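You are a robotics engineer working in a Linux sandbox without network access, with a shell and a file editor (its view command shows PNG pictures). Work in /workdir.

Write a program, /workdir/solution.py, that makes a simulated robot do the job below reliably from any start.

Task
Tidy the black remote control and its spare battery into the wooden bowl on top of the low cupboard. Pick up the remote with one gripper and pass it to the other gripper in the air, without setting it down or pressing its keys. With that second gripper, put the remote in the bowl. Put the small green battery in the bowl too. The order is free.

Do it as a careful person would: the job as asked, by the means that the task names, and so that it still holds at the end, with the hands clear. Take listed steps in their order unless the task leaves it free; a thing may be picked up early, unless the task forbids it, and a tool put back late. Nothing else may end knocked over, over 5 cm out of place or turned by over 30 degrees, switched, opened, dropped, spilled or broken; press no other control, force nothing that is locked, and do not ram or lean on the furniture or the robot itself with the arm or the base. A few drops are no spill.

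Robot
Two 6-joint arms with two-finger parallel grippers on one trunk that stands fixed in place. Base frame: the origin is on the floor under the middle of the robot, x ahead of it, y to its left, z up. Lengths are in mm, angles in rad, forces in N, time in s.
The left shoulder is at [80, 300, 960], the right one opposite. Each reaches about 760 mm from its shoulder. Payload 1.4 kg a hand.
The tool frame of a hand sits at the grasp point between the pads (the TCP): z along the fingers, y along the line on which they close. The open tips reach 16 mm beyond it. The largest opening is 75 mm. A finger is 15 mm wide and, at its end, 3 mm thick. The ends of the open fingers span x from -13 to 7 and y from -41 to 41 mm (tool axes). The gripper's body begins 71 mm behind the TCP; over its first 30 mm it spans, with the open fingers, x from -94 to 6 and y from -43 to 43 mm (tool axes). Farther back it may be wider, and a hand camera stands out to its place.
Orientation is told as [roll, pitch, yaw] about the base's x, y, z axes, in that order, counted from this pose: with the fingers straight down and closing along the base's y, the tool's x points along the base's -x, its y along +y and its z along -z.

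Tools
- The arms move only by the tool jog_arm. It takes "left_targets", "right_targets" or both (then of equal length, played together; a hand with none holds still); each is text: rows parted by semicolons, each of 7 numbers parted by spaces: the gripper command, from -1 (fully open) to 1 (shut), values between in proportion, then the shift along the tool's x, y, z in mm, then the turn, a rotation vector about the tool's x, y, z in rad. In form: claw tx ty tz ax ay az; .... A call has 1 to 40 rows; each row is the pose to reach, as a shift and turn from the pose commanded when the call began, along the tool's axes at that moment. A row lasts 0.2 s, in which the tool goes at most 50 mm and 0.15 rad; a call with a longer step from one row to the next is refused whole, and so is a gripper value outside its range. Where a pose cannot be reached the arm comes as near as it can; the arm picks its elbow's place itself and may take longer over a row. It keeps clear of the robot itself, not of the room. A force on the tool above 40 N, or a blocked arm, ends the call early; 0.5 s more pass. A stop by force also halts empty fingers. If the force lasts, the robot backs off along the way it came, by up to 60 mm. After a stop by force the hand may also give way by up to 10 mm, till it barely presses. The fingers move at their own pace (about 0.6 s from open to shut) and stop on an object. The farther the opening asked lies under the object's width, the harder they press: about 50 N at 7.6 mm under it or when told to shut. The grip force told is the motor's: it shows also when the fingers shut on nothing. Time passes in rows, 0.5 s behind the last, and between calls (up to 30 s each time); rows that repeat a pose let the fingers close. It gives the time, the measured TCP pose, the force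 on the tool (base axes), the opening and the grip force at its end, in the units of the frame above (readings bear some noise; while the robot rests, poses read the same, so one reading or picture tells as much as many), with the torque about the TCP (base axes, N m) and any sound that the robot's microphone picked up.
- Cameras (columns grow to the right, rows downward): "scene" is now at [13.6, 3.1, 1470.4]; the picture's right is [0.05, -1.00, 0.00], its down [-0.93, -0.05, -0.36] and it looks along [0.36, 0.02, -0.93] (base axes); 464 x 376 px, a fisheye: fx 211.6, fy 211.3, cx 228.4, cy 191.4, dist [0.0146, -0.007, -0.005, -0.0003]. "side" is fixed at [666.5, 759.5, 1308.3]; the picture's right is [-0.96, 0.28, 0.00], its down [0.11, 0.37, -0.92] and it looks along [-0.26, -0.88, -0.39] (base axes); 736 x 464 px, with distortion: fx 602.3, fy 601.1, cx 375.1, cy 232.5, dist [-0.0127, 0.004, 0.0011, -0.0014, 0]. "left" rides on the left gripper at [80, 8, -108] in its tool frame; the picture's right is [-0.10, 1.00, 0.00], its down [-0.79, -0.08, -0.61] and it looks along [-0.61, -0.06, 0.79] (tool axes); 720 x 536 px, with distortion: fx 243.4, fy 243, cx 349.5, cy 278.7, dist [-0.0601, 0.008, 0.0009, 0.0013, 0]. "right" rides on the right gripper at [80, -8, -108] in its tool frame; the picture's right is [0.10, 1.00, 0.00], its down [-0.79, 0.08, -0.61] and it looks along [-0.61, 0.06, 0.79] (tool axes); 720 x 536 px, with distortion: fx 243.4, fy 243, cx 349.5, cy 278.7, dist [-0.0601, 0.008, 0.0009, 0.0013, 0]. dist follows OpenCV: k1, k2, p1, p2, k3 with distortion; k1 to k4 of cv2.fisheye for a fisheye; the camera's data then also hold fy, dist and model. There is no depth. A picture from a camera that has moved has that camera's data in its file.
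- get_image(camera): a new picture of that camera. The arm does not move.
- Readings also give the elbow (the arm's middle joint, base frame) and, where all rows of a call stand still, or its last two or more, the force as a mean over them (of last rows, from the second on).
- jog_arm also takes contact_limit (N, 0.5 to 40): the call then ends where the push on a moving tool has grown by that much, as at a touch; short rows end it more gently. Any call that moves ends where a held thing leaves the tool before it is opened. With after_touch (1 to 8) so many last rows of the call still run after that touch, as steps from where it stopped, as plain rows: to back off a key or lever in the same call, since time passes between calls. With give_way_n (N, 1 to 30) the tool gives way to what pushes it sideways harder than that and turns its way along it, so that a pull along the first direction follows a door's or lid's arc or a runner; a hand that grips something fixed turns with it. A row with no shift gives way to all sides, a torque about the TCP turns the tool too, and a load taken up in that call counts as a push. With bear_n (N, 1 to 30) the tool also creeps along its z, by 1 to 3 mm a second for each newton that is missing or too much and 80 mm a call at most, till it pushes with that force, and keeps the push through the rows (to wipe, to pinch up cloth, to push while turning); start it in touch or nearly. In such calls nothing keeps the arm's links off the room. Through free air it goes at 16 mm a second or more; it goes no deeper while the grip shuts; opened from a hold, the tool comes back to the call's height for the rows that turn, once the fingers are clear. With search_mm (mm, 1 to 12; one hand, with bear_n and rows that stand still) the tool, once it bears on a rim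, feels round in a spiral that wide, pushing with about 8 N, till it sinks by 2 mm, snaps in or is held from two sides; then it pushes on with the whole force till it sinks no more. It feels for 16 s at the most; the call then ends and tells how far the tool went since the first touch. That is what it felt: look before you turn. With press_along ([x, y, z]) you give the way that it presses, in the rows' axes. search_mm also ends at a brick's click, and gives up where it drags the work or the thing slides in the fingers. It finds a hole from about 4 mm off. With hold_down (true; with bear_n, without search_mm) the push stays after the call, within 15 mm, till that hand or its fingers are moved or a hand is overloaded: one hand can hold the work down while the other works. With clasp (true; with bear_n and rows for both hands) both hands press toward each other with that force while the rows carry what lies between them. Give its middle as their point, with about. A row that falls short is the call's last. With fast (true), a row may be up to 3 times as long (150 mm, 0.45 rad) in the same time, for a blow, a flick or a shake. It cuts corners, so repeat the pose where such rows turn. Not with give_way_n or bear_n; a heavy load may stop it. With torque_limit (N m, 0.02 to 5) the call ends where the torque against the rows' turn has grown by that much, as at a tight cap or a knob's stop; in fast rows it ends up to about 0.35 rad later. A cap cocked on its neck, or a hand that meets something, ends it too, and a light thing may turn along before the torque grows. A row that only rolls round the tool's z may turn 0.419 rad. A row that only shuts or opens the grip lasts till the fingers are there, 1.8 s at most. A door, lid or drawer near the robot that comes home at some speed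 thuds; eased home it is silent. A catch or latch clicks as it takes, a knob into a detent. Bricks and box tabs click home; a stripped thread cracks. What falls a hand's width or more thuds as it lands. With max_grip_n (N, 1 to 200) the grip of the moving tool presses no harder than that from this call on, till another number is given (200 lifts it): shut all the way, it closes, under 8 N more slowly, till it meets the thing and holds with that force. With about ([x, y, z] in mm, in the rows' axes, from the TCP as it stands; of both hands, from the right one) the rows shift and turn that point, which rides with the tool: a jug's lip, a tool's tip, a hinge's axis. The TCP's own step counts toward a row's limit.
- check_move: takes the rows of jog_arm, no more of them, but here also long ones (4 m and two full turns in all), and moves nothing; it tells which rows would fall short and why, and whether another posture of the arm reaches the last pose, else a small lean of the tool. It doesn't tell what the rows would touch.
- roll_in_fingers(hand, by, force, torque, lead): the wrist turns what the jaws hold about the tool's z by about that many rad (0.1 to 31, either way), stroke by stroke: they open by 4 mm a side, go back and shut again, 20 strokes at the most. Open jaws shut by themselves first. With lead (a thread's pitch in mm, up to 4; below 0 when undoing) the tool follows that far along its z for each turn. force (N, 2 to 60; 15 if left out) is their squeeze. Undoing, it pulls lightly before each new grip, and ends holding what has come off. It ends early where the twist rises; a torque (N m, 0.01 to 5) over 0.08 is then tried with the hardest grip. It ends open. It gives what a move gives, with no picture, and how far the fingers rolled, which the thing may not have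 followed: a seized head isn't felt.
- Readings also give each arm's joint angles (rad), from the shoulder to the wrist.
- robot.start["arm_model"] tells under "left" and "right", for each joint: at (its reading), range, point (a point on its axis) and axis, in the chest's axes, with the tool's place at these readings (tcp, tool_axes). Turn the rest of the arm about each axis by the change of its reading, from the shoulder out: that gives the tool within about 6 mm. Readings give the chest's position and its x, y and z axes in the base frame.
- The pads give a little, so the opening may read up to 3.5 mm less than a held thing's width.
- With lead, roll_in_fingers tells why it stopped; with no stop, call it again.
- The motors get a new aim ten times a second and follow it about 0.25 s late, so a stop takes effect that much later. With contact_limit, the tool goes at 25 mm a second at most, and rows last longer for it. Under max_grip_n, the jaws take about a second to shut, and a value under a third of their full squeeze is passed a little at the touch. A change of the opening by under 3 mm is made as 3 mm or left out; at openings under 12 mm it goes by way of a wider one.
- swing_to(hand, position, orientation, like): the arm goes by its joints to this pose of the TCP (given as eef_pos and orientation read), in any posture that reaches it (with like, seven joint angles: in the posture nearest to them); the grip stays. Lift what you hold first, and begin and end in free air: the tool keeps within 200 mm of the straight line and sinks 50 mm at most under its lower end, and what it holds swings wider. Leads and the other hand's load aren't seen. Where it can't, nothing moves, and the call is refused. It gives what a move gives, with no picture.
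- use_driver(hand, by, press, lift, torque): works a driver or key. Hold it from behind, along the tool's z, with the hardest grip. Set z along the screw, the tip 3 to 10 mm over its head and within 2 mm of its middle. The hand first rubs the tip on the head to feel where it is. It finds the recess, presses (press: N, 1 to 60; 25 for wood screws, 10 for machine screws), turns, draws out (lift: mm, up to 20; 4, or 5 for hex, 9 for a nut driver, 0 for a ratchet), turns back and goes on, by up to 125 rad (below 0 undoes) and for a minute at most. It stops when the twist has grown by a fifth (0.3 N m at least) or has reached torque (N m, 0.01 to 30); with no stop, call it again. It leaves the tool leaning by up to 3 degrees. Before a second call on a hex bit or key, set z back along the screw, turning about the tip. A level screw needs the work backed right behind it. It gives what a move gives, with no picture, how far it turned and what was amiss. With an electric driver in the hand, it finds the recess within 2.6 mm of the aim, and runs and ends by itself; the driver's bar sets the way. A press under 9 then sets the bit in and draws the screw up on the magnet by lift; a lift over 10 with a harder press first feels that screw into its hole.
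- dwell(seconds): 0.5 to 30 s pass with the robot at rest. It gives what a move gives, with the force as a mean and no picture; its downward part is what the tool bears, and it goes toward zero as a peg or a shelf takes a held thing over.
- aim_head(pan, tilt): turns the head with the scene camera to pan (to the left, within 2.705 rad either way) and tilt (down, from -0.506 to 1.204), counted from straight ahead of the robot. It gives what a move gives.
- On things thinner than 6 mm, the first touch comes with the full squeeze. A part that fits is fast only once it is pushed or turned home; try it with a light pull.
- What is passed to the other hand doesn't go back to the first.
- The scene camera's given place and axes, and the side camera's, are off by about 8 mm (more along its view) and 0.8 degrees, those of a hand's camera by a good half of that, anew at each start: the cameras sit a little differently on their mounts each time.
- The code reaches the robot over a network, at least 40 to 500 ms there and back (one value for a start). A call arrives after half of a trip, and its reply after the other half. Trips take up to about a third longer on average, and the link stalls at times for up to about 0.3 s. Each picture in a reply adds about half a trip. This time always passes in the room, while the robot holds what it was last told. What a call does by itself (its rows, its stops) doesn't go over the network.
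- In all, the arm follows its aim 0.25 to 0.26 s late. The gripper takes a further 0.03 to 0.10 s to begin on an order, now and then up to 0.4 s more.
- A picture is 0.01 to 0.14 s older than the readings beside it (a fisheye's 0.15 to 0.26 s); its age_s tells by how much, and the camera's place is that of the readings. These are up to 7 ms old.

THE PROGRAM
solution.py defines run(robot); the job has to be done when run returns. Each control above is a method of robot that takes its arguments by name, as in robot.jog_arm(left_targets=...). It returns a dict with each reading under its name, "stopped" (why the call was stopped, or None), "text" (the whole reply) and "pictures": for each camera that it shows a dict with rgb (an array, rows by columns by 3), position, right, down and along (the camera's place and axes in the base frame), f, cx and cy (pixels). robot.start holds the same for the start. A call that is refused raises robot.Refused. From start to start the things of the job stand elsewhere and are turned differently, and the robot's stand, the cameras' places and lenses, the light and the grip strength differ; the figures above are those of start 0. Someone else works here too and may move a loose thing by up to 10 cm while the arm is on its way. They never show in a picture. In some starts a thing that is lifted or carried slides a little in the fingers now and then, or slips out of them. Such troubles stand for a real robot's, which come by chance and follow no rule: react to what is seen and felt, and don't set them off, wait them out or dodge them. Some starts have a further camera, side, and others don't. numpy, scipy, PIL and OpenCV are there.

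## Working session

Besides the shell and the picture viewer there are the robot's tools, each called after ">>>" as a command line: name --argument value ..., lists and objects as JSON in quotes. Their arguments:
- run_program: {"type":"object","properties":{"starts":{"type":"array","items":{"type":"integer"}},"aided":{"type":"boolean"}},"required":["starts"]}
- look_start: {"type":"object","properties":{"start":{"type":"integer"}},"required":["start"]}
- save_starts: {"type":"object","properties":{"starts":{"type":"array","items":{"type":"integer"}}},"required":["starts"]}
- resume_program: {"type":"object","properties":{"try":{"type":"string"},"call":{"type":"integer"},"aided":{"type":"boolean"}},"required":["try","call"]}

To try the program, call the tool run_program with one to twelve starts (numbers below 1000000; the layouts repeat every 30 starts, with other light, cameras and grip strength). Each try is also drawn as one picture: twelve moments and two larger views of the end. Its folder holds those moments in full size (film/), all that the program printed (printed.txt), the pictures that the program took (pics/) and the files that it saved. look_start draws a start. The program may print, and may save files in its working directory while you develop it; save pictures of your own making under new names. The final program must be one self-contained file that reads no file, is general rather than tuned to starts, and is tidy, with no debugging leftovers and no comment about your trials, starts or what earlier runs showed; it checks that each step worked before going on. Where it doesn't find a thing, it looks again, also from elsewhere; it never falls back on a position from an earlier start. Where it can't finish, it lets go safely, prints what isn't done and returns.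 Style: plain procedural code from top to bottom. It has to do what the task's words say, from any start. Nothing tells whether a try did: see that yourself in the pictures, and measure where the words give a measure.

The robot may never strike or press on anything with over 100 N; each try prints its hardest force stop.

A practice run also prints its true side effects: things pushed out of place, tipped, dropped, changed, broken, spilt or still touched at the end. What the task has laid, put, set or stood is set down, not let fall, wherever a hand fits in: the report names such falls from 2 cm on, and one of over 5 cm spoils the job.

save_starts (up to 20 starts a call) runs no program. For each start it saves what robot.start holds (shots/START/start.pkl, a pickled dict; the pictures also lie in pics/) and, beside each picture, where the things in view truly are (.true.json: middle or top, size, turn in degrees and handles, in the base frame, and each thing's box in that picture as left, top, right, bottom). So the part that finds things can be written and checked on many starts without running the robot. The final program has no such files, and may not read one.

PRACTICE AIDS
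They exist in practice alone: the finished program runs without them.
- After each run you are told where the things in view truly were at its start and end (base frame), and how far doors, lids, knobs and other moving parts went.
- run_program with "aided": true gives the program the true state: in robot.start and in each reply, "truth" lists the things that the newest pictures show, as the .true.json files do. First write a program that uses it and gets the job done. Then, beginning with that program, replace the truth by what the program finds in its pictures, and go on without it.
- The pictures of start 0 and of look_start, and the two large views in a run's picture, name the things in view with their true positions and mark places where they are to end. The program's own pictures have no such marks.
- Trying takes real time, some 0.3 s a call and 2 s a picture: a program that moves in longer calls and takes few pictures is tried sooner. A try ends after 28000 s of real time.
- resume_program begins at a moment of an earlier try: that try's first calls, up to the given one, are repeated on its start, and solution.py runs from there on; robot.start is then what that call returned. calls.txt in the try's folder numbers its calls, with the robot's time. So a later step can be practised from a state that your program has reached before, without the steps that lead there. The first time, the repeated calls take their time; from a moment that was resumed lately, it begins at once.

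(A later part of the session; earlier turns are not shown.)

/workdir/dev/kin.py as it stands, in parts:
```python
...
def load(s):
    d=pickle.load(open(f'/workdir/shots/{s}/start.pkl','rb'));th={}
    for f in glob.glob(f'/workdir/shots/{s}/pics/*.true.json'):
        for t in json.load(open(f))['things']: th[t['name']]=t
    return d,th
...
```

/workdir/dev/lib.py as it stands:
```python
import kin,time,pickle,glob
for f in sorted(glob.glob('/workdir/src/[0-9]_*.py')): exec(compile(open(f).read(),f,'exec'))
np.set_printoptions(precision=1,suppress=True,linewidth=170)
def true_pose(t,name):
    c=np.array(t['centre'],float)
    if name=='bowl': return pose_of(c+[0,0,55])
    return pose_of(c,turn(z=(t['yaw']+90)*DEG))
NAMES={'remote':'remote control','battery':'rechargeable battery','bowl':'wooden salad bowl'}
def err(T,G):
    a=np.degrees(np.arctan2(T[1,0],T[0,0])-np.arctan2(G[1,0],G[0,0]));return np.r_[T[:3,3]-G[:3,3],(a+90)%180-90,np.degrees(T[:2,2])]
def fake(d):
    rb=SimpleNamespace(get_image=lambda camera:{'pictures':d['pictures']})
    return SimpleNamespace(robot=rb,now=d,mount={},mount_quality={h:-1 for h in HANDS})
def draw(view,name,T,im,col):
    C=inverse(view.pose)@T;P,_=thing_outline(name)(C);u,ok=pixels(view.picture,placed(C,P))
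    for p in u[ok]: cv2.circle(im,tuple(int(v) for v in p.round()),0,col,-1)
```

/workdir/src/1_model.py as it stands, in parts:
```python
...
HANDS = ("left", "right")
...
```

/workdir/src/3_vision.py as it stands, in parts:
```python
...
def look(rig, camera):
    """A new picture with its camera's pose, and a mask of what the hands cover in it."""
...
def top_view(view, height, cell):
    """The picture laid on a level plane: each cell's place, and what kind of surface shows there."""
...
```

>>> run_program --starts '[0,1,2,3,5,9,10,11]' --aided true

```text
start 0: the program ran to its end; ended at 115 s after 61 calls; force stops 0; side effects: none; picture: runs/007_start0/film.png
truly, at the start (base frame, mm): remote control middle [694.0, -181.0, 809.0], turned 87.0 degrees; wooden salad bowl middle [475.0, 160.0, 855.0], turned 97.0 degrees; rechargeable battery middle [560.0, -36.0, 807.0], turned 94.0 degrees; remote control power key middle [628.0, -177.0, 820.0], slid to -0.0 (shut 0.0, open 2.0); left games cupboard drawer middle [493.0, 325.0, 671.0], slid to 0.0 (shut 0.0, open 300.0); right games cupboard drawer middle [493.0, -125.0, 671.0], slid to 0.0 (shut 0.0, open 300.0); remote control channel key middle [662.0, -179.0, 820.0], slid to -0.0 (shut 0.0, open 2.0); remote control volume up key middle [696.0, -181.0, 820.0], slid to -0.0 (shut 0.0, open 2.0); remote control volume down key middle [730.0, -183.0, 820.0], slid to -0.0 (shut 0.0, open 2.0); slate coaster middle [682.0, 398.0, 809.0], turned -93.0 degrees; slate coaster middle [681.0, 401.0, 803.0], turned -90.0 degrees
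truly, at the end (base frame, mm): remote control middle [472.0, 160.0, 883.0], turned -37.0 degrees; wooden salad bowl middle [475.0, 160.0, 855.0], turned 97.0 degrees; rechargeable battery middle [465.0, 157.0, 815.0], turned 98.0 degrees; remote control power key middle [512.0, 213.0, 891.0], slid to -0.0 (shut 0.0, open 2.0); remote control channel key middle [491.0, 186.0, 893.0], slid to -0.0 (shut 0.0, open 2.0); remote control volume up key middle [471.0, 159.0, 895.0], slid to -0.0 (shut 0.0, open 2.0); remote control volume down key middle [451.0, 131.0, 897.0], slid to -0.0 (shut 0.0, open 2.0); left games cupboard drawer middle [493.0, 325.0, 671.0], slid to 0.0 (shut 0.0, open 300.0); slate coaster middle [682.0, 398.0, 809.0], turned -93.0 degrees
truly, parts that move: remote control power key slides from 0 (shut) to 2 (open) mm: -0 at the start, -0 to -0 on the way, -0 at the end; left games cupboard drawer slides from 0 (shut) to 300 (open) mm: 0 at the start, 0 to 0 on the way, 0 at the end; right games cupboard drawer slides from 0 (shut) to 300 (open) mm: 0 at the start, 0 to 0 on the way, 0 at the end; remote control channel key slides from 0 (shut) to 2 (open) mm: -0 at the start, -0 to -0 on the way, -0 at the end; remote control volume up key slides from 0 (shut) to 2 (open) mm: -0 at the start, -0 to -0 on the way, -0 at the end; remote control volume down key slides from 0 (shut) to 2 (open) mm: -0 at the start, -0 to -0 on the way, -0 at the end; lounge blind slat 29 turns from -75 (shut) to 75 (open) degrees: -22 at the start, -22 to -22 on the way, -22 at the end; lounge blind slat 28 turns from -75 (shut) to 75 (open) degrees: -22 at the start, -22 to -22 on the way, -22 at the end
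The remote is in the bowl.
The battery is in the bowl.

start 1: the program ran to its end; ended at 106 s after 66 calls; force stops 0; side effects: none; picture: runs/007_start1/film.png
truly, at the start (base frame, mm): remote control middle [570.0, -168.0, 809.0], turned -64.0 degrees; wooden salad bowl middle [530.0, 235.0, 855.0], turned 88.0 degrees; rechargeable battery middle [408.0, 10.0, 807.0], turned -133.0 degrees; remote control volume down key middle [538.0, -184.0, 820.0], slid to -0.0 (shut 0.0, open 2.0); remote control volume up key middle [568.0, -169.0, 820.0], slid to -0.0 (shut 0.0, open 2.0); remote control channel key middle [599.0, -154.0, 820.0], slid to -0.0 (shut 0.0, open 2.0); remote control power key middle [629.0, -139.0, 820.0], slid to -0.0 (shut 0.0, open 2.0); left games cupboard drawer middle [493.0, 375.0, 671.0], slid to 0.0 (shut 0.0, open 300.0); slate coaster middle [572.0, 448.0, 809.0], turned -93.0 degrees; right games cupboard drawer middle [493.0, -75.0, 671.0], slid to 0.0 (shut 0.0, open 300.0); film disc middle [624.0, 561.0, 801.0], turned -180.0 degrees
truly, at the end (base frame, mm): remote control middle [578.0, 151.0, 882.0], turned 60.0 degrees; wooden salad bowl middle [581.0, 151.0, 855.0], turned 88.0 degrees; rechargeable battery middle [565.0, 139.0, 815.0], turned 156.0 degrees; remote control power key middle [523.0, 184.0, 901.0], slid to -0.0 (shut 0.0, open 2.0); slate coaster middle [572.0, 448.0, 809.0], turned -93.0 degrees; slate coaster middle [571.0, 451.0, 803.0], turned -90.0 degrees; remote control channel key middle [552.0, 167.0, 897.0], slid to -0.0 (shut 0.0, open 2.0); left games cupboard drawer middle [493.0, 375.0, 671.0], slid to 0.0 (shut 0.0, open 300.0); remote control volume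 up key middle [581.0, 151.0, 893.0], slid to -0.0 (shut 0.0, open 2.0); film disc middle [624.0, 561.0, 801.0], turned -180.0 degrees; remote control volume down key middle [611.0, 134.0, 889.0], slid to -0.0 (shut 0.0, open 2.0)
truly, parts that move: remote control volume down key slides from 0 (shut) to 2 (open) mm: -0 at the start, -0 to -0 on the way, -0 at the end; remote control volume up key slides from 0 (shut) to 2 (open) mm: -0 at the start, -0 to -0 on the way, -0 at the end; remote control channel key slides from 0 (shut) to 2 (open) mm: -0 at the start, -0 to -0 on the way, -0 at the end; remote control power key slides from 0 (shut) to 2 (open) mm: -0 at the start, -0 to -0 on the way, -0 at the end; left games cupboard drawer slides from 0 (shut) to 300 (open) mm: 0 at the start, 0 to 0 on the way, 0 at the end; right games cupboard drawer slides from 0 (shut) to 300 (open) mm: 0 at the start, 0 to 0 on the way, 0 at the end; lounge blind slat 29 turns from -75 (shut) to 75 (open) degrees: -22 at the start, -22 to -22 on the way, -22 at the end; lounge blind slat 28 turns from -75 (shut) to 75 (open) degrees: -22 at the start, -22 to -22 on the way, -22 at the end
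The remote is in the bowl.
The battery is in the bowl.

start 2: the program ran to its end; ended at 360 s after 238 calls; force stops 0; side effects: rechargeable battery was let fall 3 cm into its place; picture: runs/007_start2/film.png
truly, at the start (base frame, mm): remote control middle [439.0, -270.0, 809.0], turned 14.0 degrees; wooden salad bowl middle [541.0, 81.0, 855.0], turned 81.0 degrees; rechargeable battery middle [547.0, -159.0, 807.0], turned 138.0 degrees; remote control volume up key middle [439.0, -272.0, 820.0], slid to -0.0 (shut 0.0, open 2.0); remote control volume down key middle [447.0, -305.0, 820.0], slid to -0.0 (shut 0.0, open 2.0); remote control channel key middle [432.0, -239.0, 820.0], slid to -0.0 (shut 0.0, open 2.0); remote control power key middle [424.0, -206.0, 820.0], slid to -0.0 (shut 0.0, open 2.0); slate coaster middle [583.0, 279.0, 809.0], turned -93.0 degrees; slate coaster middle [582.0, 282.0, 803.0], turned -90.0 degrees; left games cupboard drawer middle [443.0, 275.0, 671.0], slid to 0.0 (shut 0.0, open 300.0); right games cupboard drawer middle [443.0, -175.0, 671.0], slid to 0.0 (shut 0.0, open 300.0); film disc middle [635.0, 391.0, 801.0], turned -180.0 degrees
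truly, at the end (base frame, mm): remote control middle [439.0, -270.0, 809.0], turned 14.0 degrees; wooden salad bowl middle [541.0, 81.0, 855.0], turned 81.0 degrees; rechargeable battery middle [552.0, 69.0, 815.0], turned -161.0 degrees; remote control volume down key middle [447.0, -305.0, 820.0], slid to -0.0 (shut 0.0, open 2.0); remote control volume up key middle [439.0, -272.0, 820.0], slid to -0.0 (shut 0.0, open 2.0); remote control channel key middle [432.0, -239.0, 820.0], slid to -0.0 (shut 0.0, open 2.0); remote control power key middle [424.0, -206.0, 820.0], slid to -0.0 (shut 0.0, open 2.0); slate coaster middle [583.0, 279.0, 809.0], turned -93.0 degrees; slate coaster middle [582.0, 282.0, 803.0], turned -90.0 degrees; right games cupboard drawer middle [443.0, -175.0, 671.0], slid to 0.0 (shut 0.0, open 300.0); left games cupboard drawer middle [443.0, 275.0, 671.0], slid to 0.0 (shut 0.0, open 300.0); film disc middle [635.0, 391.0, 801.0], turned -180.0 degrees
truly, parts that move: remote control volume up key slides from 0 (shut) to 2 (open) mm: -0 at the start, -0 to -0 on the way, -0 at the end; remote control volume down key slides from 0 (shut) to 2 (open) mm: -0 at the start, -0 to -0 on the way, -0 at the end; remote control channel key slides from 0 (shut) to 2 (open) mm: -0 at the start, -0 to -0 on the way, -0 at the end; remote control power key slides from 0 (shut) to 2 (open) mm: -0 at the start, -0 to -0 on the way, -0 at the end; left games cupboard drawer slides from 0 (shut) to 300 (open) mm: 0 at the start, 0 to 0 on the way, 0 at the end; right games cupboard drawer slides from 0 (shut) to 300 (open) mm: 0 at the start, 0 to 0 on the way, 0 at the end; lounge blind slat 29 turns from -75 (shut) to 75 (open) degrees: -22 at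 the start, -22 to -22 on the way, -22 at the end; lounge blind slat 28 turns from -75 (shut) to 75 (open) degrees: -22 at the start, -22 to -22 on the way, -22 at the end
Setback with the remote: cannot find the remote
Setback with the remote: the remote is out of reach
Setback with the remote: cannot find the remote
Setback with the remote: cannot find the remote
Setback with the remote: cannot find the remote
Setback with the remote: cannot find the remote
Setback with the remote: cannot find the remote
Setback with the remote: cannot find the remote
Setback with the remote: cannot find the remote
Setback with the remote: cannot find the remote
Setback with the remote: -7790.1282 is not a number from -1500 to 1500
CRASH , line 301, in move
    play(rig, hand, rows)
    ~~~~^^^^^^^^^^^^^^^^^
  File "solution.py", line 254, in play
    rig.now = rig.robot.jog_arm(**{hand + "_targets": rows})
              ~~~~~~~~~~~~~~~~~^^^^^^^^^^^^^^^^^^^^^^^^^^^^^
  File "solution.py", line 1037, in call
    try: r = getattr(s.r, name)(**kw)
             ~~~~~~~~~~~~~~~~~~^^^^^^
    return self._answer()
           ~~~~~~~~~~~~^^
Refused: -10175.6063 is not a number from -1500 to 1500

start 3: the program ran to its end; ended at 145 s after 68 calls; force stops 0; side effects: none; picture: runs/007_start3/film.png
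truly, at the start (base frame, mm): remote control middle [535.0, -59.0, 809.0], turned 58.0 degrees; wooden salad bowl middle [456.0, 313.0, 855.0], turned 180.0 degrees; rechargeable battery middle [575.0, 125.0, 807.0], turned -147.0 degrees; left games cupboard drawer middle [493.0, 375.0, 671.0], slid to 0.0 (shut 0.0, open 300.0); slate coaster middle [584.0, 448.0, 809.0], turned -93.0 degrees; slate coaster middle [583.0, 451.0, 803.0], turned -90.0 degrees; remote control volume up key middle [537.0, -60.0, 820.0], slid to -0.0 (shut 0.0, open 2.0); remote control volume down key middle [565.0, -78.0, 820.0], slid to -0.0 (shut 0.0, open 2.0); remote control channel key middle [508.0, -42.0, 820.0], slid to -0.0 (shut 0.0, open 2.0); remote control power key middle [479.0, -24.0, 820.0], slid to -0.0 (shut 0.0, open 2.0); right games cupboard drawer middle [493.0, -75.0, 671.0], slid to 0.0 (shut 0.0, open 300.0); film disc middle [636.0, 561.0, 801.0], turned -180.0 degrees
truly, at the end (base frame, mm): remote control middle [456.0, 316.0, 883.0], turned -106.0 degrees; wooden salad bowl middle [456.0, 313.0, 855.0], turned 180.0 degrees; rechargeable battery middle [415.0, 300.0, 827.0], turned 94.0 degrees; remote control volume down key middle [422.0, 325.0, 895.0], slid to -0.0 (shut 0.0, open 2.0); remote control volume up key middle [454.0, 316.0, 895.0], slid to -0.0 (shut 0.0, open 2.0); remote control channel key middle [487.0, 306.0, 894.0], slid to -0.0 (shut 0.0, open 2.0); remote control power key middle [520.0, 297.0, 893.0], slid to -0.0 (shut 0.0, open 2.0); slate coaster middle [584.0, 448.0, 809.0], turned -93.0 degrees; slate coaster middle [583.0, 451.0, 803.0], turned -90.0 degrees; left games cupboard drawer middle [493.0, 375.0, 671.0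], slid to 0.0 (shut 0.0, open 300.0); film disc middle [636.0, 561.0, 801.0], turned -180.0 degrees
truly, parts that move: left games cupboard drawer slides from 0 (shut) to 300 (open) mm: 0 at the start, 0 to 0 on the way, 0 at the end; remote control volume up key slides from 0 (shut) to 2 (open) mm: -0 at the start, -0 to -0 on the way, -0 at the end; remote control volume down key slides from 0 (shut) to 2 (open) mm: -0 at the start, -0 to -0 on the way, -0 at the end; remote control channel key slides from 0 (shut) to 2 (open) mm: -0 at the start, -0 to -0 on the way, -0 at the end; remote control power key slides from 0 (shut) to 2 (open) mm: -0 at the start, -0 to -0 on the way, -0 at the end; right games cupboard drawer slides from 0 (shut) to 300 (open) mm: 0 at the start, 0 to 0 on the way, 0 at the end; lounge blind slat 29 turns from -75 (shut) to 75 (open) degrees: -22 at the start, -22 to -22 on the way, -22 at the end; lounge blind slat 28 turns from -75 (shut) to 75 (open) degrees: -22 at the start, -22 to -22 on the way, -22 at the end
Setback with the battery: stopped in row 1 (left hand): the held thing left the tool; the commanded pose is now the measured one
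The remote is in the bowl.
The battery is in the bowl.

start 5: the program ran to its end; ended at 100 s after 52 calls; force stops 0; side effects: none; picture: runs/007_start5/film.png
truly, at the start (base frame, mm): remote control middle [438.0, -325.0, 809.0], turned -35.0 degrees; wooden salad bowl middle [437.0, 85.0, 855.0], turned 72.0 degrees; rechargeable battery middle [468.0, -94.0, 807.0], turned 160.0 degrees; remote control volume up key middle [437.0, -327.0, 820.0], slid to -0.0 (shut 0.0, open 2.0); remote control volume down key middle [418.0, -355.0, 820.0], slid to -0.0 (shut 0.0, open 2.0); remote control channel key middle [456.0, -299.0, 820.0], slid to -0.0 (shut 0.0, open 2.0); remote control power key middle [475.0, -271.0, 820.0], slid to -0.0 (shut 0.0, open 2.0); slate coaster middle [583.0, 292.0, 809.0], turned -93.0 degrees; slate coaster middle [582.0, 295.0, 803.0], turned -90.0 degrees; left games cupboard drawer middle [443.0, 275.0, 671.0], slid to 0.0 (shut 0.0, open 300.0); right games cupboard drawer middle [443.0, -175.0, 671.0], slid to 0.0 (shut 0.0, open 300.0); film disc middle [635.0, 404.0, 801.0], turned -180.0 degrees
truly, at the end (base frame, mm): remote control middle [437.0, 89.0, 882.0], turned 24.0 degrees; wooden salad bowl middle [437.0, 85.0, 855.0], turned 72.0 degrees; rechargeable battery middle [431.0, 97.0, 815.0], turned -144.0 degrees; remote control power key middle [411.0, 147.0, 903.0], slid to -0.0 (shut 0.0, open 2.0); remote control channel key middle [425.0, 116.0, 898.0], slid to -0.0 (shut 0.0, open 2.0); slate coaster middle [583.0, 292.0, 809.0], turned -93.0 degrees; slate coaster middle [582.0, 295.0, 803.0], turned -90.0 degrees; remote control volume up key middle [439.0, 86.0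, 893.0], slid to -0.0 (shut 0.0, open 2.0); left games cupboard drawer middle [443.0, 275.0, 671.0], slid to 0.0 (shut 0.0, open 300.0); film disc middle [635.0, 404.0, 801.0], turned -180.0 degrees; remote control volume down key middle [452.0, 55.0, 888.0], slid to -0.0 (shut 0.0, open 2.0); right games cupboard drawer middle [443.0, -175.0, 671.0], slid to 0.0 (shut 0.0, open 300.0)
truly, parts that move: remote control volume up key slides from 0 (shut) to 2 (open) mm: -0 at the start, -0 to -0 on the way, -0 at the end; remote control volume down key slides from 0 (shut) to 2 (open) mm: -0 at the start, -0 to -0 on the way, -0 at the end; remote control channel key slides from 0 (shut) to 2 (open) mm: -0 at the start, -0 to -0 on the way, -0 at the end; remote control power key slides from 0 (shut) to 2 (open) mm: -0 at the start, -0 to -0 on the way, -0 at the end; left games cupboard drawer slides from 0 (shut) to 300 (open) mm: 0 at the start, 0 to 0 on the way, 0 at the end; right games cupboard drawer slides from 0 (shut) to 300 (open) mm: 0 at the start, 0 to 0 on the way, 0 at the end; lounge blind slat 29 turns from -75 (shut) to 75 (open) degrees: -22 at the start, -22 to -22 on the way, -22 at the end; lounge blind slat 28 turns from -75 (shut) to 75 (open) degrees: -22 at the start, -22 to -22 on the way, -22 at the end
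The remote is in the bowl.
The battery is in the bowl.

start 9: the program ran to its end; ended at 130 s after 72 calls; force stops 0; side effects: none; picture: runs/007_start9/film.png
truly, at the start (base frame, mm): remote control middle [456.0, -235.0, 809.0], turned -6.0 degrees; wooden salad bowl middle [624.0, 179.0, 855.0], turned -71.0 degrees; rechargeable battery middle [643.0, -87.0, 807.0], turned 157.0 degrees; remote control volume down key middle [452.0, -271.0, 820.0], slid to -0.0 (shut 0.0, open 2.0); remote control volume up key middle [456.0, -237.0, 820.0], slid to -0.0 (shut 0.0, open 2.0); remote control channel key middle [459.0, -203.0, 820.0], slid to -0.0 (shut 0.0, open 2.0); remote control power key middle [463.0, -169.0, 820.0], slid to -0.0 (shut 0.0, open 2.0); left games cupboard drawer middle [543.0, 375.0, 671.0], slid to 0.0 (shut 0.0, open 300.0); slate coaster middle [683.0, 414.0, 809.0], turned -93.0 degrees; right games cupboard drawer middle [543.0, -75.0, 671.0], slid to 0.0 (shut 0.0, open 300.0); film disc middle [735.0, 527.0, 801.0], turned -180.0 degrees
truly, at the end (base frame, mm): remote control middle [620.0, 177.0, 882.0], turned 88.0 degrees; wooden salad bowl middle [624.0, 179.0, 855.0], turned -71.0 degrees; rechargeable battery middle [604.0, 187.0, 815.0], turned 21.0 degrees; remote control power key middle [556.0, 181.0, 903.0], slid to -0.0 (shut 0.0, open 2.0); remote control channel key middle [590.0, 180.0, 898.0], slid to -0.0 (shut 0.0, open 2.0); left games cupboard drawer middle [543.0, 375.0, 671.0], slid to 0.0 (shut 0.0, open 300.0); remote control volume up key middle [623.0, 178.0, 893.0], slid to -0.0 (shut 0.0, open 2.0); slate coaster middle [683.0, 414.0, 809.0], turned -93.0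 degrees; slate coaster middle [682.0, 417.0, 803.0], turned -90.0 degrees; remote control volume down key middle [657.0, 176.0, 888.0], slid to -0.0 (shut 0.0, open 2.0)
truly, parts that move: remote control volume down key slides from 0 (shut) to 2 (open) mm: -0 at the start, -0 to -0 on the way, -0 at the end; remote control volume up key slides from 0 (shut) to 2 (open) mm: -0 at the start, -0 to -0 on the way, -0 at the end; remote control channel key slides from 0 (shut) to 2 (open) mm: -0 at the start, -0 to -0 on the way, -0 at the end; remote control power key slides from 0 (shut) to 2 (open) mm: -0 at the start, -0 to -0 on the way, -0 at the end; left games cupboard drawer slides from 0 (shut) to 300 (open) mm: 0 at the start, 0 to 0 on the way, 0 at the end; right games cupboard drawer slides from 0 (shut) to 300 (open) mm: 0 at the start, 0 to 0 on the way, 0 at the end; lounge blind slat 29 turns from -75 (shut) to 75 (open) degrees: -22 at the start, -22 to -22 on the way, -22 at the end; lounge blind slat 28 turns from -75 (shut) to 75 (open) degrees: -22 at the start, -22 to -22 on the way, -22 at the end
The remote is in the bowl.
The battery is in the bowl.

start 10: the program ran to its end; ended at 136 s after 101 calls; force stops 0; side effects: none; picture: runs/007_start10/film.png
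truly, at the start (base frame, mm): remote control middle [658.0, -201.0, 809.0], turned 2.0 degrees; wooden salad bowl middle [588.0, 142.0, 855.0], turned 29.0 degrees; rechargeable battery middle [667.0, -55.0, 807.0], turned 8.0 degrees; left games cupboard drawer middle [543.0, 375.0, 671.0], slid to 0.0 (shut 0.0, open 300.0); remote control volume down key middle [659.0, -237.0, 820.0], slid to -0.0 (shut 0.0, open 2.0); remote control volume up key middle [658.0, -203.0, 820.0], slid to -0.0 (shut 0.0, open 2.0); remote control channel key middle [657.0, -169.0, 820.0], slid to -0.0 (shut 0.0, open 2.0); slate coaster middle [683.0, 376.0, 809.0], turned -93.0 degrees; slate coaster middle [682.0, 379.0, 803.0], turned -90.0 degrees; remote control power key middle [656.0, -135.0, 820.0], slid to -0.0 (shut 0.0, open 2.0); right games cupboard drawer middle [543.0, -75.0, 671.0], slid to 0.0 (shut 0.0, open 300.0); film disc middle [735.0, 488.0, 801.0], turned -180.0 degrees
truly, at the end (base frame, mm): remote control middle [658.0, -201.0, 809.0], turned 2.0 degrees; wooden salad bowl middle [588.0, 142.0, 855.0], turned 29.0 degrees; rechargeable battery middle [752.0, -47.0, 807.0], turned 6.0 degrees; left games cupboard drawer middle [543.0, 375.0, 671.0], slid to 0.0 (shut 0.0, open 300.0); slate coaster middle [683.0, 376.0, 809.0], turned -93.0 degrees; slate coaster middle [682.0, 379.0, 803.0], turned -90.0 degrees; remote control volume down key middle [659.0, -237.0, 820.0], slid to -0.0 (shut 0.0, open 2.0); remote control volume up key middle [658.0, -203.0, 820.0], slid to -0.0 (shut 0.0, open 2.0)
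truly, parts that move: left games cupboard drawer slides from 0 (shut) to 300 (open) mm: 0 at the start, 0 to 0 on the way, 0 at the end; remote control volume down key slides from 0 (shut) to 2 (open) mm: -0 at the start, -0 to -0 on the way, -0 at the end; remote control volume up key slides from 0 (shut) to 2 (open) mm: -0 at the start, -0 to -0 on the way, -0 at the end; remote control channel key slides from 0 (shut) to 2 (open) mm: -0 at the start, -0 to -0 on the way, -0 at the end; remote control power key slides from 0 (shut) to 2 (open) mm: -0 at the start, -0 to -0 on the way, -0 at the end; right games cupboard drawer slides from 0 (shut) to 300 (open) mm: 0 at the start, 0 to 0 on the way, 0 at the end; lounge blind slat 29 turns from -75 (shut) to 75 (open) degrees: -22 at the start, -22 to -22 on the way, -22 at the end; lounge blind slat 28 turns from -75 (shut) to 75 (open) degrees: -22 at the start, -22 to -22 on the way, -22 at the end
Setback with the battery: the right hand missed the battery
Setback with the battery: the battery is out of reach
Setback with the battery: the battery is out of reach
Setback with the battery: the battery is out of reach
Setback with the battery: the battery is out of reach
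Setback with the battery: the battery is out of reach
Setback with the battery: the battery is out of reach
Setback with the battery: the battery is out of reach
Setback with the battery: the battery is out of reach
Setback with the battery: the battery is out of reach
Setback with the battery: the battery is out of reach
Setback with the battery: the battery is out of reach
Setback with the battery: the battery is out of reach
Setback with the battery: the battery is out of reach
Setback with the remote: the remote is out of reach
Setback with the remote: the remote is out of reach
Setback with the remote: the remote is out of reach
Setback with the remote: the remote is out of reach
Setback with the remote: the remote is out of reach
Setback with the remote: the remote is out of reach
Setback with the remote: the remote is out of reach
Setback with the remote: the remote is out of reach
Setback with the remote: the remote is out of reach
Setback with the remote: the remote is out of reach
Setback with the remote: the remote is out of reach
Setback with the remote: the remote is out of reach
Setback with the remote: the remote is out of reach
Setback with the remote: the remote is out of reach
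Not done: the remote is not in the bowl.
Not done: the battery is not in the bowl.

start 11: the program ran to its end; ended at 107 s after 55 calls; force stops 0; side effects: none; picture: runs/007_start11/film.png
truly, at the start (base frame, mm): remote control middle [545.0, -290.0, 809.0], turned 140.0 degrees; wooden salad bowl middle [452.0, 263.0, 855.0], turned 180.0 degrees; rechargeable battery middle [542.0, 102.0, 807.0], turned 139.0 degrees; remote control power key middle [502.0, -340.0, 820.0], slid to -0.0 (shut 0.0, open 2.0); remote control channel key middle [524.0, -314.0, 820.0], slid to -0.0 (shut 0.0, open 2.0); left games cupboard drawer middle [493.0, 325.0, 671.0], slid to 0.0 (shut 0.0, open 300.0); remote control volume up key middle [546.0, -288.0, 820.0], slid to -0.0 (shut 0.0, open 2.0); slate coaster middle [580.0, 398.0, 809.0], turned -93.0 degrees; slate coaster middle [579.0, 401.0, 803.0], turned -90.0 degrees; remote control volume down key middle [568.0, -263.0, 820.0], slid to -0.0 (shut 0.0, open 2.0); film disc middle [632.0, 511.0, 801.0], turned -180.0 degrees
truly, at the end (base frame, mm): remote control middle [451.0, 262.0, 883.0], turned -34.0 degrees; wooden salad bowl middle [451.0, 263.0, 855.0], turned -179.0 degrees; rechargeable battery middle [437.0, 249.0, 815.0], turned -66.0 degrees; remote control channel key middle [468.0, 289.0, 894.0], slid to -0.0 (shut 0.0, open 2.0); remote control volume up key middle [449.0, 261.0, 895.0], slid to -0.0 (shut 0.0, open 2.0); remote control power key middle [487.0, 317.0, 893.0], slid to -0.0 (shut 0.0, open 2.0); remote control volume down key middle [430.0, 233.0, 896.0], slid to -0.0 (shut 0.0, open 2.0); slate coaster middle [580.0, 398.0, 809.0], turned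 -93.0 degrees; slate coaster middle [579.0, 401.0, 803.0], turned -90.0 degrees; left games cupboard drawer middle [493.0, 325.0, 671.0], slid to 0.0 (shut 0.0, open 300.0); film disc middle [632.0, 511.0, 801.0], turned -180.0 degrees
truly, parts that move: remote control power key slides from 0 (shut) to 2 (open) mm: -0 at the start, -0 to -0 on the way, -0 at the end; remote control channel key slides from 0 (shut) to 2 (open) mm: -0 at the start, -0 to -0 on the way, -0 at the end; left games cupboard drawer slides from 0 (shut) to 300 (open) mm: 0 at the start, 0 to 0 on the way, 0 at the end; remote control volume up key slides from 0 (shut) to 2 (open) mm: -0 at the start, -0 to -0 on the way, -0 at the end; remote control volume down key slides from 0 (shut) to 2 (open) mm: -0 at the start, -0 to -0 on the way, -0 at the end; right games cupboard drawer slides from 0 (shut) to 300 (open) mm: 0 at the start, 0 to 0 on the way, 0 at the end; lounge blind slat 29 turns from -75 (shut) to 75 (open) degrees: -22 at the start, -22 to -22 on the way, -22 at the end; lounge blind slat 28 turns from -75 (shut) to 75 (open) degrees: -22 at the start, -22 to -22 on the way, -22 at the end
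The remote is in the bowl.
The battery is in the bowl.
```

```bash
cd /workdir; head -62 runs/007_start2/trace.txt | cut -c1-170; echo ......; head -32 runs/007_start10/trace.txt | cut -c1-170
```

```text
#0 0s   calibrate left 1.00 [  78.4    0.5 -106.5]
#0 0s   calibrate right 0.75 [  78.7   -2.9 -105.1]
#1 2s     move left (395 300 1000 y0 p-0.6 r-0.5) err [ 0.6 -0.3  0.2] 0.3deg F [-4.   0.3 -4.3] gap 75.0
#2 4s     move right (396 -300 994 y1 p0.1 r-0.4) err [-2.1 -0.3  0.2] 0.3deg F [-7.9  0.  -3.5] gap 75.0
#4 7s     move left (311 401 990 y20 p-8.4 r0.4) err [0.6 0.6 0.4] 0.6deg F [4.4 0.8 1.9] gap 75.0
#6 9s     move right (311 -398 989 y-20 p-7.9 r0.1) err [ 0.8  1.6 -1.1] 0.3deg F [ 3.5 -0.7  1.7] gap 75.0
#9 12s   measure battery (542 -161 807 y42 p0.0 r-0.0) found 1.00 true [547, -159, 807] y228 t0
#9 12s   measure bowl (554 81 901 y-0 p0.0 r0.0) found 0.80 true [541, 81, 855] y171 t0
#9 12s PICK right battery
#10 14s     open right 75 gap 75.0 force 0.0 z 989
#11 17s     move right (533 -167 896 y42 p-15.3 r0.0) err [0.2 1.6 0.3] 0.3deg F [-11.2  -2.4  -1.8] gap 75.0
#12 17s   calibrate right 0.98 [  77.9   -3.7 -103.4]
#12 17s   measure battery (553 -152 802 y44 p0.0 r0.0) found 1.00 true [547, -159, 807] y228 t0
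#12 17s   measure battery (553 -152 802 y44 p0.0 r0.0) found 1.00 true [547, -159, 807] y228 t0
#13 20s     move right (549 -157 849 y44 p-15.1 r-0.2) err [ 0.9 -0.4  0.1] 0.3deg F [-6.3 -2.5 -0.7] gap 75.0
#14 20s   measure battery (551 -150 802 y44 p-0.0 r-0.0) found 0.92 true [547, -159, 807] y228 t0
#14 20s   measure battery (551 -149 802 y44 p0.0 r-0.0) found 0.93 true [547, -159, 807] y228 t0
#15 22s     open right 42 gap 42.0 force 0.0 z 849
#16 23s     move right (549 -153 819 y44 p-15.0 r-0.2) err [-0.5 -2.8 10.8] 0.3deg F [-1.1 -0.7  6.9] gap 42.0
#17 24s     open right 0 gap 12.7 force 51.2 z 819
#18 26s     move right (549 -158 867 y45 p-15.4 r-1.4) err [ 0.6 -0.3 -1.5] 0.2deg F [ 7.6  2.8 -0.2] gap 12.7
#18 26s LAY_IN_BOWL right battery
#19 31s     move right (548 48 962 y120 p-10.7 r-29.5) err [ 1.7  1.4 -0.3] 0.3deg F [-11.4  -9.8  -4.5] gap 12.5
#20 31s   measure bowl (541 86 921 y-0 p-1.8 r1.2) found 0.83 true [541, 81, 855] y171 t0
#20 31s   measure bowl (533 92 904 y0 p2.7 r3.2) found 0.51 true [541, 81, 855] y171 t0
#21 34s     move right (547 61 857 y120 p-11.0 r-30.0) err [ 0.1 -1.2  0. ] 0.2deg F [3.  3.5 1.8] gap 12.5
#21 34s LET_GO right
#22 35s     open right 30 gap 29.6 force 0.1 z 855
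#23 38s     move right (531 46 976 y120 p-10.8 r-28.9) err [-0.2 -2.8 -3.5] 0.8deg F [10.2  9.4  3.6] gap 29.6
#24 42s     move right (308 -401 992 y-20 p-7.9 r-0.0) err [-1.8 -0.6  1.8] 0.1deg F [ 5.5 -2.4  2.4] gap 29.6
#33 50s   measure remote (253 670 809 y56 p0.0 r-0.0) found 0.44 true [439, -270, 809] y104 t0
#34 53s     move right (470 -263 1012 y5 p-45.0 r0.1) err [ 0.4 -2.9  1.8] 0.5deg F [-1.9 -2.3 -0.8] gap 29.6
#36 55s     move right (311 -400 988 y-20 p-7.9 r0.1) err [ 0.8  0.1 -2.1] 0.1deg F [ 0.1  1.6 -0.4] gap 29.6
#37 59s     move right (470 -60 1012 y30 p-45.1 r0.1) err [-0.2 -0.4  1.7] 0.3deg F [-4.8 -4.1 -3.3] gap 29.6
#39 63s     move right (308 -398 989 y-20 p-7.6 r0.1) err [-2.2  2.1 -0.6] 0.5deg F [-2.7  0.9 -2.1] gap 29.6
#40 65s     move left (468 279 1009 y-3 p-44.9 r-0.5) err [-1.8 -0.6 -1.4] 0.4deg F [ 1.2  2.  -0.5] gap 75.0
#42 67s     move left (309 400 989 y20 p-7.7 r0.2) err [-1.2 -0.1 -1.4] 0.4deg F [-2.9 -1.9 -1.8] gap 75.0
#43 71s     move left (470 57 1011 y-30 p-45.2 r-0.3) err [-0.5 -3.   1.1] 0.4deg F [-2.7  2.9 -0.4] gap 75.0
#45 75s     move left (308 399 990 y20 p-7.7 r0.3) err [-2.4 -0.7 -0.5] 0.5deg F [ 1.5 -0.5 -0.3] gap 75.0
#45 75s PRINT Setback with the remote: cannot find the remote
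#45 75s RECOVER
#54 83s   measure remote (250 667 809 y56 p0.0 r-0.0) found 0.45 true [439, -270, 809] y104 t0
#54 83s DRAW_NEARER right
#54 83s PRINT Setback with the remote: the remote is out of reach
#54 83s RECOVER
#63 91s   measure remote (270 698 809 y59 p-0.0 r-0.0) found 0.42 true [439, -270, 809] y104 t0
#64 94s     move right (469 -262 1011 y5 p-44.7 r-0.0) err [-0.8 -1.7  0.6] 0.5deg F [-0.6 -1.5  0.6] gap 29.6
#66 96s     move right (311 -401 991 y-20 p-7.5 r0.2) err [ 0.9 -0.9  0.6] 0.6deg F [-3.4  2.7 -3.6] gap 29.6
#67 100s     move right (470 -62 1009 y30 p-44.9 r-0.1) err [-0.3 -1.5 -1.4] 0.3deg F [-4.5 -3.5 -3.3] gap 29.6
#69 104s     move right (310 -398 991 y-20 p-7.6 r0.1) err [-0.4  1.7  0.7] 0.6deg F [ 4.2 -0.4  1.3] gap 29.6
#70 106s     move left (469 280 1009 y-3 p-44.9 r-0.1) err [-1.2 -0.5 -0.9] 0.4deg F [2.9 0.  1.3] gap 75.0
#72 108s     move left (310 400 989 y20 p-7.5 r0.3) err [ 0.3  0.1 -1.2] 0.6deg F [ 1.  -1.1 -1.4] gap 75.0
#73 112s     move left (468 59 1008 y-30 p-44.7 r-0.6) err [-1.5 -1.4 -2.2] 0.7deg F [-8.   4.9 -3.6] gap 75.0
#75 116s     move left (309 400 990 y20 p-7.7 r0.6) err [-1.2  0.4 -0.1] 0.7deg F [ 0.8 -0.4  0.1] gap 75.0
#75 116s PRINT Setback with the remote: cannot find the remote
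#75 116s RECOVER
#84 124s   measure remote (260 676 809 y57 p0.0 r-0.0) found 0.43 true [439, -270, 809] y104 t0
#85 126s     move right (469 -260 1011 y5 p-45.0 r-0.1) err [-0.6  0.   1.1] 0.3deg F [7.1 0.  2.9] gap 29.6
#87 129s     move right (310 -398 988 y-20 p-7.8 r0.2) err [-0.4  1.9 -2. ] 0.5deg F [-2.   1.  -2.4] gap 29.6
#88 133s     move right (473 -59 1013 y30 p-45.0 r0.1) err [2.6 0.6 3.4] 0.4deg F [-6.  -3.6 -2.5] gap 29.6
#90 137s     move right (310 -399 990 y-20 p-7.8 r0.1) err [-0.4  1.1 -0.3] 0.3deg F [ 5.4 -2.3  2.7] gap 29.6
#91 139s     move left (469 279 1010 y-3 p-44.8 r-0.4) err [-0.9 -1.2  0.3] 0.5deg F [-0.8 -0.6 -0.5] gap 75.0
......
#0 0s   calibrate left 1.00 [  81.3    3.3 -110. ]
#0 0s   calibrate right 0.95 [  83.2   -6.8 -106.8]
#1 3s     move left (394 302 1001 y0 p-2.5 r-0.4) err [ 0.   1.  -1.2] 0.2deg F [-1.6  0.1 -3. ] gap 75.1
#2 5s     move right (398 -303 996 y0 p-0.7 r-0.4) err [0.1 0.5 1.6] 0.4deg F [-1.4  0.4 -1.4] gap 75.1
#4 7s     move left (309 401 990 y20 p-8.4 r0.4) err [-0.6  1.2  0.4] 0.6deg F [2.8 0.3 2.2] gap 75.1
#6 10s     move right (310 -400 988 y-20 p-8.2 r-0.2) err [-0.2 -0.3 -2.3] 0.4deg F [ 2.1 -0.2 -0.1] gap 75.1
#9 13s   measure remote (676 -191 809 y92 p-0.0 r0.0) found 1.00 true [658, -201, 809] y92 t0
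#9 13s   measure battery (682 -43 807 y99 p0.0 r0.0) found 1.00 true [667, -55, 807] y98 t0
#9 13s   measure bowl (600 154 910 y0 p-0.0 r-0.0) found 0.94 true [588, 142, 855] y119 t0
#9 13s PICK right battery
#10 15s     open right 75 gap 75.1 force 0.0 z 988
#11 19s     move right (655 -70 891 y92 p-40.5 r-32.5) err [0.7 2.3 0.9] 0.3deg F [-5.8 -2.4 -0.7] gap 75.1
#12 19s   measure battery (670 -43 808 y98 p0.0 r0.0) found 1.00 true [667, -55, 807] y98 t0
#12 19s   measure battery (670 -43 808 y98 p0.0 r0.0) found 1.00 true [667, -55, 807] y98 t0
#13 22s     move right (653 -58 852 y90 p-40.4 r-31.7) err [-0.9  0.5 -0.7] 0.4deg F [-2.5 -2.3  1.9] gap 75.1
#14 22s   measure battery (670 -43 809 y97 p-0.0 r0.0) found 0.95 true [667, -55, 807] y98 t0
#14 22s   measure battery (670 -43 809 y97 p-0.0 r0.0) found 0.95 true [667, -55, 807] y98 t0
#15 24s     open right 63 gap 63.0 force 0.0 z 851
#16 26s     move right (670 -47 833 y91 p-40.7 r-33.9) err [ 5.   0.9 15.9] 1.4deg F [-11.5  -5.3   3.9] gap 63.0
#17 27s     open right 0 gap 0.0 force 39.4 z 822
#17 27s PRINT Setback with the battery: the right hand missed the battery
#17 27s RECOVER
#18 28s     open right 15 gap 14.9 force 0.1 z 824
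#19 30s     move right (673 -49 959 y91 p-40.8 r-35.3) err [ 1.8 -2.   8.7] 1.1deg F [-0.3  0.   1.2] gap 14.9
#20 35s     move right (306 -399 989 y-20 p-7.4 r0.1) err [-4.   0.9 -0.8] 0.6deg F [5.9 0.3 1.9] gap 14.9
#23 37s   measure remote (676 -191 809 y92 p-0.0 r0.0) found 1.00 true [658, -201, 809] y92 t0
#23 37s   measure battery (767 -32 807 y97 p0.0 r-0.0) found 1.00 true [752, -47, 807] y96 t25
#23 37s PRINT Setback with the battery: the battery is out of reach
#23 37s RECOVER
#26 41s   measure remote (676 -191 809 y92 p-0.0 r0.0) found 1.00 true [658, -201, 809] y92 t0
#26 41s   measure battery (768 -32 807 y97 p0.0 r-0.0) found 1.00 true [752, -47, 807] y96 t25
#26 41s PRINT Setback with the battery: the battery is out of reach
```

```bash
cd /workdir; sed -n 7,50p runs/007_start3/trace.txt | cut -c1-170; echo .....; sed -n 7,45p runs/007_start1/trace.txt | cut -c1-170
```

```text
#9 14s   measure remote (548 -65 808 y148 p-0.0 r0.0) found 1.00 true [535, -59, 809] y148 t0
#9 14s   measure battery (590 121 807 y113 p0.0 r0.0) found 0.99 true [575, 125, 807] y-57 t0
#9 14s   measure bowl (462 313 913 y-0 p-0.0 r0.0) found 0.90 true [456, 313, 855] y270 t0
#9 14s PICK left battery
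#10 18s     open left 75 gap 74.9 force 0.1 z 991
#11 22s     move left (567 119 900 y27 p-25.1 r-9.4) err [-1.3 -0.2  4.8] 0.7deg F [-10.7   4.8  -1.8] gap 74.9
#12 22s   measure battery (574 133 795 y122 p0.0 r-0.0) found 1.00 true [575, 125, 807] y-57 t0
#12 22s   measure battery (589 133 807 y122 p0.0 r0.0) found 0.00 true [575, 125, 807] y-57 t0
#13 25s     move left (560 127 843 y36 p-24.5 r-9.0) err [-1.7 -2.4 -0.4] 0.4deg F [ 2.4 -0.4  2.8] gap 74.9
#14 25s   measure battery (581 133 796 y121 p-0.0 r-0.0) found 1.00 true [575, 125, 807] y-57 t0
#14 25s   measure battery (581 133 796 y121 p0.0 r-0.0) found 1.00 true [575, 125, 807] y-57 t0
#15 28s     open left 79 gap 74.9 force 0.1 z 842
#16 30s     move left (574 131 818 y35 p-24.7 r-8.3) err [-3.3 -0.7 14.5] 0.5deg F [-4.8 -0.4  5.7] gap 74.9
#17 33s STOPPED stopped in row 1 (left hand): the held thing left the tool; the commanded pose is now the measured one
#17 33s PRINT Setback with the battery: stopped in row 1 (left hand): the held thing left the tool; the commanded pose is now the measured one
#17 33s RECOVER
#18 34s     open left 15 gap 15.1 force 0.1 z 814
#19 37s     move left (582 131 952 y36 p-26.7 r-11.4) err [-0.3 -0.5  1.5] 0.3deg F [-9.1  4.  -4. ] gap 15.1
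#21 42s     move left (308 400 990 y20 p-8.1 r0.2) err [-1.8 -0.1  0.2] 0.3deg F [ 1.5 -0.4  0.9] gap 15.1
#24 44s   measure remote (548 -65 808 y148 p-0.0 r0.0) found 1.00 true [535, -59, 809] y148 t0
#24 44s   measure battery (537 68 807 y120 p-0.0 r0.0) found 1.00 true [525, 73, 807] y119 t145
#24 44s PICK left battery
#25 48s     open left 75 gap 74.9 force 0.0 z 990
#26 53s     move left (518 76 906 y-49 p-25.9 r8.9) err [ 0.2 -2.4 10.8] 1.2deg F [0.  0.7 2.2] gap 74.9
#27 53s   measure battery (530 75 784 y120 p-0.0 r-0.0) found 0.90 true [525, 73, 807] y119 t145
#27 53s   measure battery (531 65 802 y120 p0.0 r0.0) found 0.43 true [525, 73, 807] y119 t145
#28 56s     move left (516 79 831 y-48 p-24.8 r8.5) err [-2.4 -1.5 -0.6] 0.3deg F [-0.8 -1.3  2.2] gap 74.9
#29 56s   measure battery (543 67 784 y120 p-0.0 r-0.0) found 0.71 true [525, 73, 807] y119 t145
#29 56s   measure battery (543 66 784 y120 p-0.1 r-0.0) found 0.73 true [525, 73, 807] y119 t145
#30 59s     open left 54 gap 54.0 force 0.1 z 829
#31 61s     move left (535 69 815 y-48 p-24.1 r8.2) err [-5.1  0.9 23.2] 0.8deg F [-12.    6.1   9.2] gap 54.0
#32 62s     open left 0 gap 12.6 force 51.2 z 811
#33 64s     move left (535 67 858 y-48 p-26.4 r8.6) err [ 0.2 -0.1 -2.1] 0.6deg F [-1.2  0.1 -2.6] gap 12.6
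#33 64s LAY_IN_BOWL left battery
#34 70s     move left (454 310 965 y26 p-9.6 r-0.1) err [-0.8  0.5  2.6] 0.3deg F [ 6.2 -0.2  1.4] gap 12.6
#35 70s   measure bowl (451 315 909 y0 p4.4 r0.8) found 0.88 true [456, 313, 855] y270 t0
#35 70s   measure bowl (451 315 909 y0 p4.5 r0.8) found 0.88 true [456, 313, 855] y270 t0
#36 74s     move left (437 312 834 y25 p-5.5 r2.8) err [-1.  -0.4 -1.5] 0.3deg F [-0.5 -0.6  1.9] gap 12.6
#36 74s LET_GO left
#37 76s     open left 30 gap 29.5 force 0.0 z 833
#38 78s     move left (437 312 983 y25 p-5.4 r2.8) err [-0.7  0.  -0.1] 0.3deg F [-6.3 -0.3 -2.6] gap 29.5
#39 81s     move left (310 401 990 y20 p-8.1 r0.1) err [0.  0.9 0.4] 0.2deg F [4.5 0.1 2.1] gap 29.5
#39 81s PICK right remote
#40 82s     open right 75 gap 74.9 force 0.0 z 988
.....
#9 11s   measure battery (434 31 807 y138 p-0.0 r0.0) found 1.00 true [408, 10, 807] y-43 t0
#9 11s   measure bowl (553 262 920 y-0 p-0.0 r0.0) found 0.94 true [530, 235, 855] y178 t0
#9 11s PICK left battery
#10 13s     open left 75 gap 75.0 force 0.1 z 989
#11 18s     move left (431 33 894 y-42 p-5.0 r-0.1) err [-0.7 -0.5 -1.4] 0.1deg F [-2.3  1.2  0.6] gap 75.0
#12 18s   measure battery (410 7 797 y136 p-0.0 r-0.0) found 1.00 true [408, 10, 807] y-43 t0
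#12 18s   measure battery (417 35 807 y142 p-0.0 r-0.0) found 0.00 true [408, 10, 807] y-43 t0
#13 20s     move left (408 7 843 y-44 p-5.2 r-0.2) err [-0.7 -0.8 -0.1] 0.4deg F [ 2.5 -0.8  2.1] gap 75.0
#14 20s   measure battery (412 5 800 y136 p-0.0 r0.0) found 1.00 true [408, 10, 807] y-43 t0
#14 20s   measure battery (412 5 799 y136 p-0.0 r0.0) found 1.00 true [408, 10, 807] y-43 t0
#15 22s     open left 42 gap 42.0 force 0.1 z 842
#16 23s     move left (410 6 816 y-44 p-5.1 r-0.1) err [-2.4  1.3 11.1] 0.3deg F [0.3 0.8 7.6] gap 42.0
#17 25s     open left 0 gap 12.8 force 52.1 z 816
#18 26s     move left (406 7 866 y-45 p-4.6 r-0.5) err [-2.3  0.7 -0.9] 0.4deg F [ 1.1 -0.9 -2.3] gap 12.8
#18 26s LAY_IN_BOWL left battery
#19 34s     move left (562 249 957 y96 p-5.5 r-8.6) err [2.2 1.8 1.2] 0.5deg F [ 7.  -0.9  2.3] gap 12.8
#20 34s   measure bowl (575 148 911 y-0 p-0.1 r1.5) found 1.00 true [581, 151, 855] y178 t0
#20 34s   measure bowl (580 234 914 y0 p1.8 r3.8) found 0.22 true [581, 151, 855] y178 t0
#20 34s LAY_IN_BOWL left battery
#21 37s     move left (574 124 960 y71 p-5.6 r-18.2) err [-0.2 -1.2  1. ] 0.3deg F [-4.4  1.5 -1. ] gap 12.8
#22 37s   measure bowl (580 149 911 y0 p0.2 r0.7) found 0.93 true [581, 151, 855] y178 t0
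#22 37s   measure bowl (580 149 911 y0 p0.2 r0.7) found 0.93 true [581, 151, 855] y178 t0
#23 40s     move left (578 125 834 y71 p-4.8 r-13.7) err [-0.3 -0.6  0.1] 0.3deg F [-8.5  2.4  0.3] gap 12.8
#23 40s LET_GO left
#24 41s     open left 30 gap 29.8 force 0.1 z 834
#25 44s     move left (579 126 980 y71 p-4.9 r-21.3) err [ 0.2 -0.2  0.2] 0.1deg F [-0.7 -0.2 -1.1] gap 29.8
#26 47s     move left (309 401 990 y20 p-8.4 r0.0) err [-0.8  1.  -0.3] 0.4deg F [ 1.  -0.1  1.5] gap 29.8
#36 58s     move right (468 -260 1010 y6 p-44.9 r-0.1) err [-1.8  0.2 -0.5] 0.2deg F [ 6.4 -0.3  2.4] gap 75.0
#37 58s   measure remote (589 -163 805 y25 p-2.7 r-0.8) found 1.00 true [570, -168, 809] y26 t0
#38 60s     move right (309 -401 990 y-20 p-8.0 r0.0) err [-1.1 -1.  -0.1] 0.2deg F [-2.8  1.9 -2. ] gap 75.0
#38 60s PICK right remote
#39 61s     open right 75 gap 75.0 force 0.1 z 990
#40 64s     move right (496 -204 878 y26 p-40.0 r-0.8) err [-1.3  1.7 -5.3] 0.8deg F [-2.8 -1.3  1.6] gap 75.0
#41 64s   measure remote (582 -160 808 y26 p-1.7 r-1.6) found 1.00 true [570, -168, 809] y26 t0
#41 64s   measure remote (582 -160 808 y26 p-1.8 r-1.6) found 1.00 true [570, -168, 809] y26 t0
#42 65s     move right (501 -197 845 y27 p-39.0 r-1.7) err [-3.1  0.1 -4. ] 0.7deg F [-5.4 -0.5  0.5] gap 75.0
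#43 65s   measure remote (581 -160 810 y26 p-1.9 r-1.3) found 1.00 true [570, -168, 809] y26 t0
#44 66s     open right 76 gap 75.0 force 0.1 z 845
#45 68s     move right (512 -193 820 y26 p-39.7 r-1.3) err [-2.6 -1.   7.5] 0.4deg F [-10.6  -3.4   6.5] gap 75.0
```

```bash
cd /workdir/dev; cat >> lib.py <<'E'
import os
def looks(run):
    """all looks of a run: namespace with n, camera, view, state, truth, measures"""
    L=pickle.load(open(f'/workdir/runs/{run}/log.pkl','rb'));out=[]
    for e in L:
        if e[0]=='look':
            out.append(SimpleNamespace(run=run,n=e[1],camera=e[2],meta=e[3],pose=e[4],state=e[5],truth=e[6],measures=[]))
        elif e[0]=='measure': out[-1].measures.append(e[2:])
    return out
def rebuild(l):
    f=f'/workdir/runs/{l.run}/pics/{l.n:03d}_{l.camera}.png'
    pic=dict(l.meta,rgb=cv2.imread(f)[:,:,::-1].copy())
    rig=SimpleNamespace(**l.state);rig.robot=SimpleNamespace(get_image=lambda camera:{'pictures':{camera:pic}})
    rig.mount_quality={h:9 for h in HANDS}
    return rig,look(rig,l.camera)
def tp(l,name):
    t=l.truth[name];return true_pose(t,name)
def runs(pat): return sorted(os.path.basename(os.path.dirname(f)) for f in glob.glob(f'/workdir/runs/{pat}/log.pkl') if os.path.exists(os.path.dirname(f)+'/trace.txt'))
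def classes(view,h,cell=2.0):
    f=top_view(view,h,cell);im=np.zeros(f.shown.shape+(3,),np.uint8);im[f.shown]=90
    for k,c in (('wood',(0,160,255)),('bowl',(0,80,120)),('remote',(255,0,0)),('battery',(0,255,0))): im[getattr(f,k)]=c
    return im[::-1,::-1]
E
cat > t14.py <<'E'
from lib import *
rows=[]
for run,n in (('007_start2',9),('007_start2',35),('007_start1',9)):
    l=[l for l in looks(run) if l.n==n][0];rig,v=rebuild(l)
    im=v.picture['rgb'][:,:,::-1].copy();im[v.hidden>0.5]=im[v.hidden>0.5]//2+[100,0,100]
    im=cv2.resize(im,(640,int(640*im.shape[0]/im.shape[1])))[:476]
    c=classes(v,809);c=cv2.resize(c,(968,476))
    rows.append(np.hstack([im,c]))
cv2.imwrite('a.png',np.vstack(rows))
E
python t14.py
```

```text
[ WARN:0@0.264] global loadsave.cpp:275 findDecoder imread_('/workdir/runs/007_start2/pics/009_scene.png'): can't open/read file: check file path/integrity
Traceback (most recent call last):
  File "/workdir/dev/t14.py", line 4, in <module>
    l=[l for l in looks(run) if l.n==n][0];rig,v=rebuild(l)
                                                 ~~~~~~~^^^
  File "/workdir/dev/lib.py", line 28, in rebuild
    pic=dict(l.meta,rgb=cv2.imread(f)[:,:,::-1].copy())
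                        ~~~~~~~~~~~~~^^^^^^^^^^
TypeError: 'NoneType' object is not subscriptable
```

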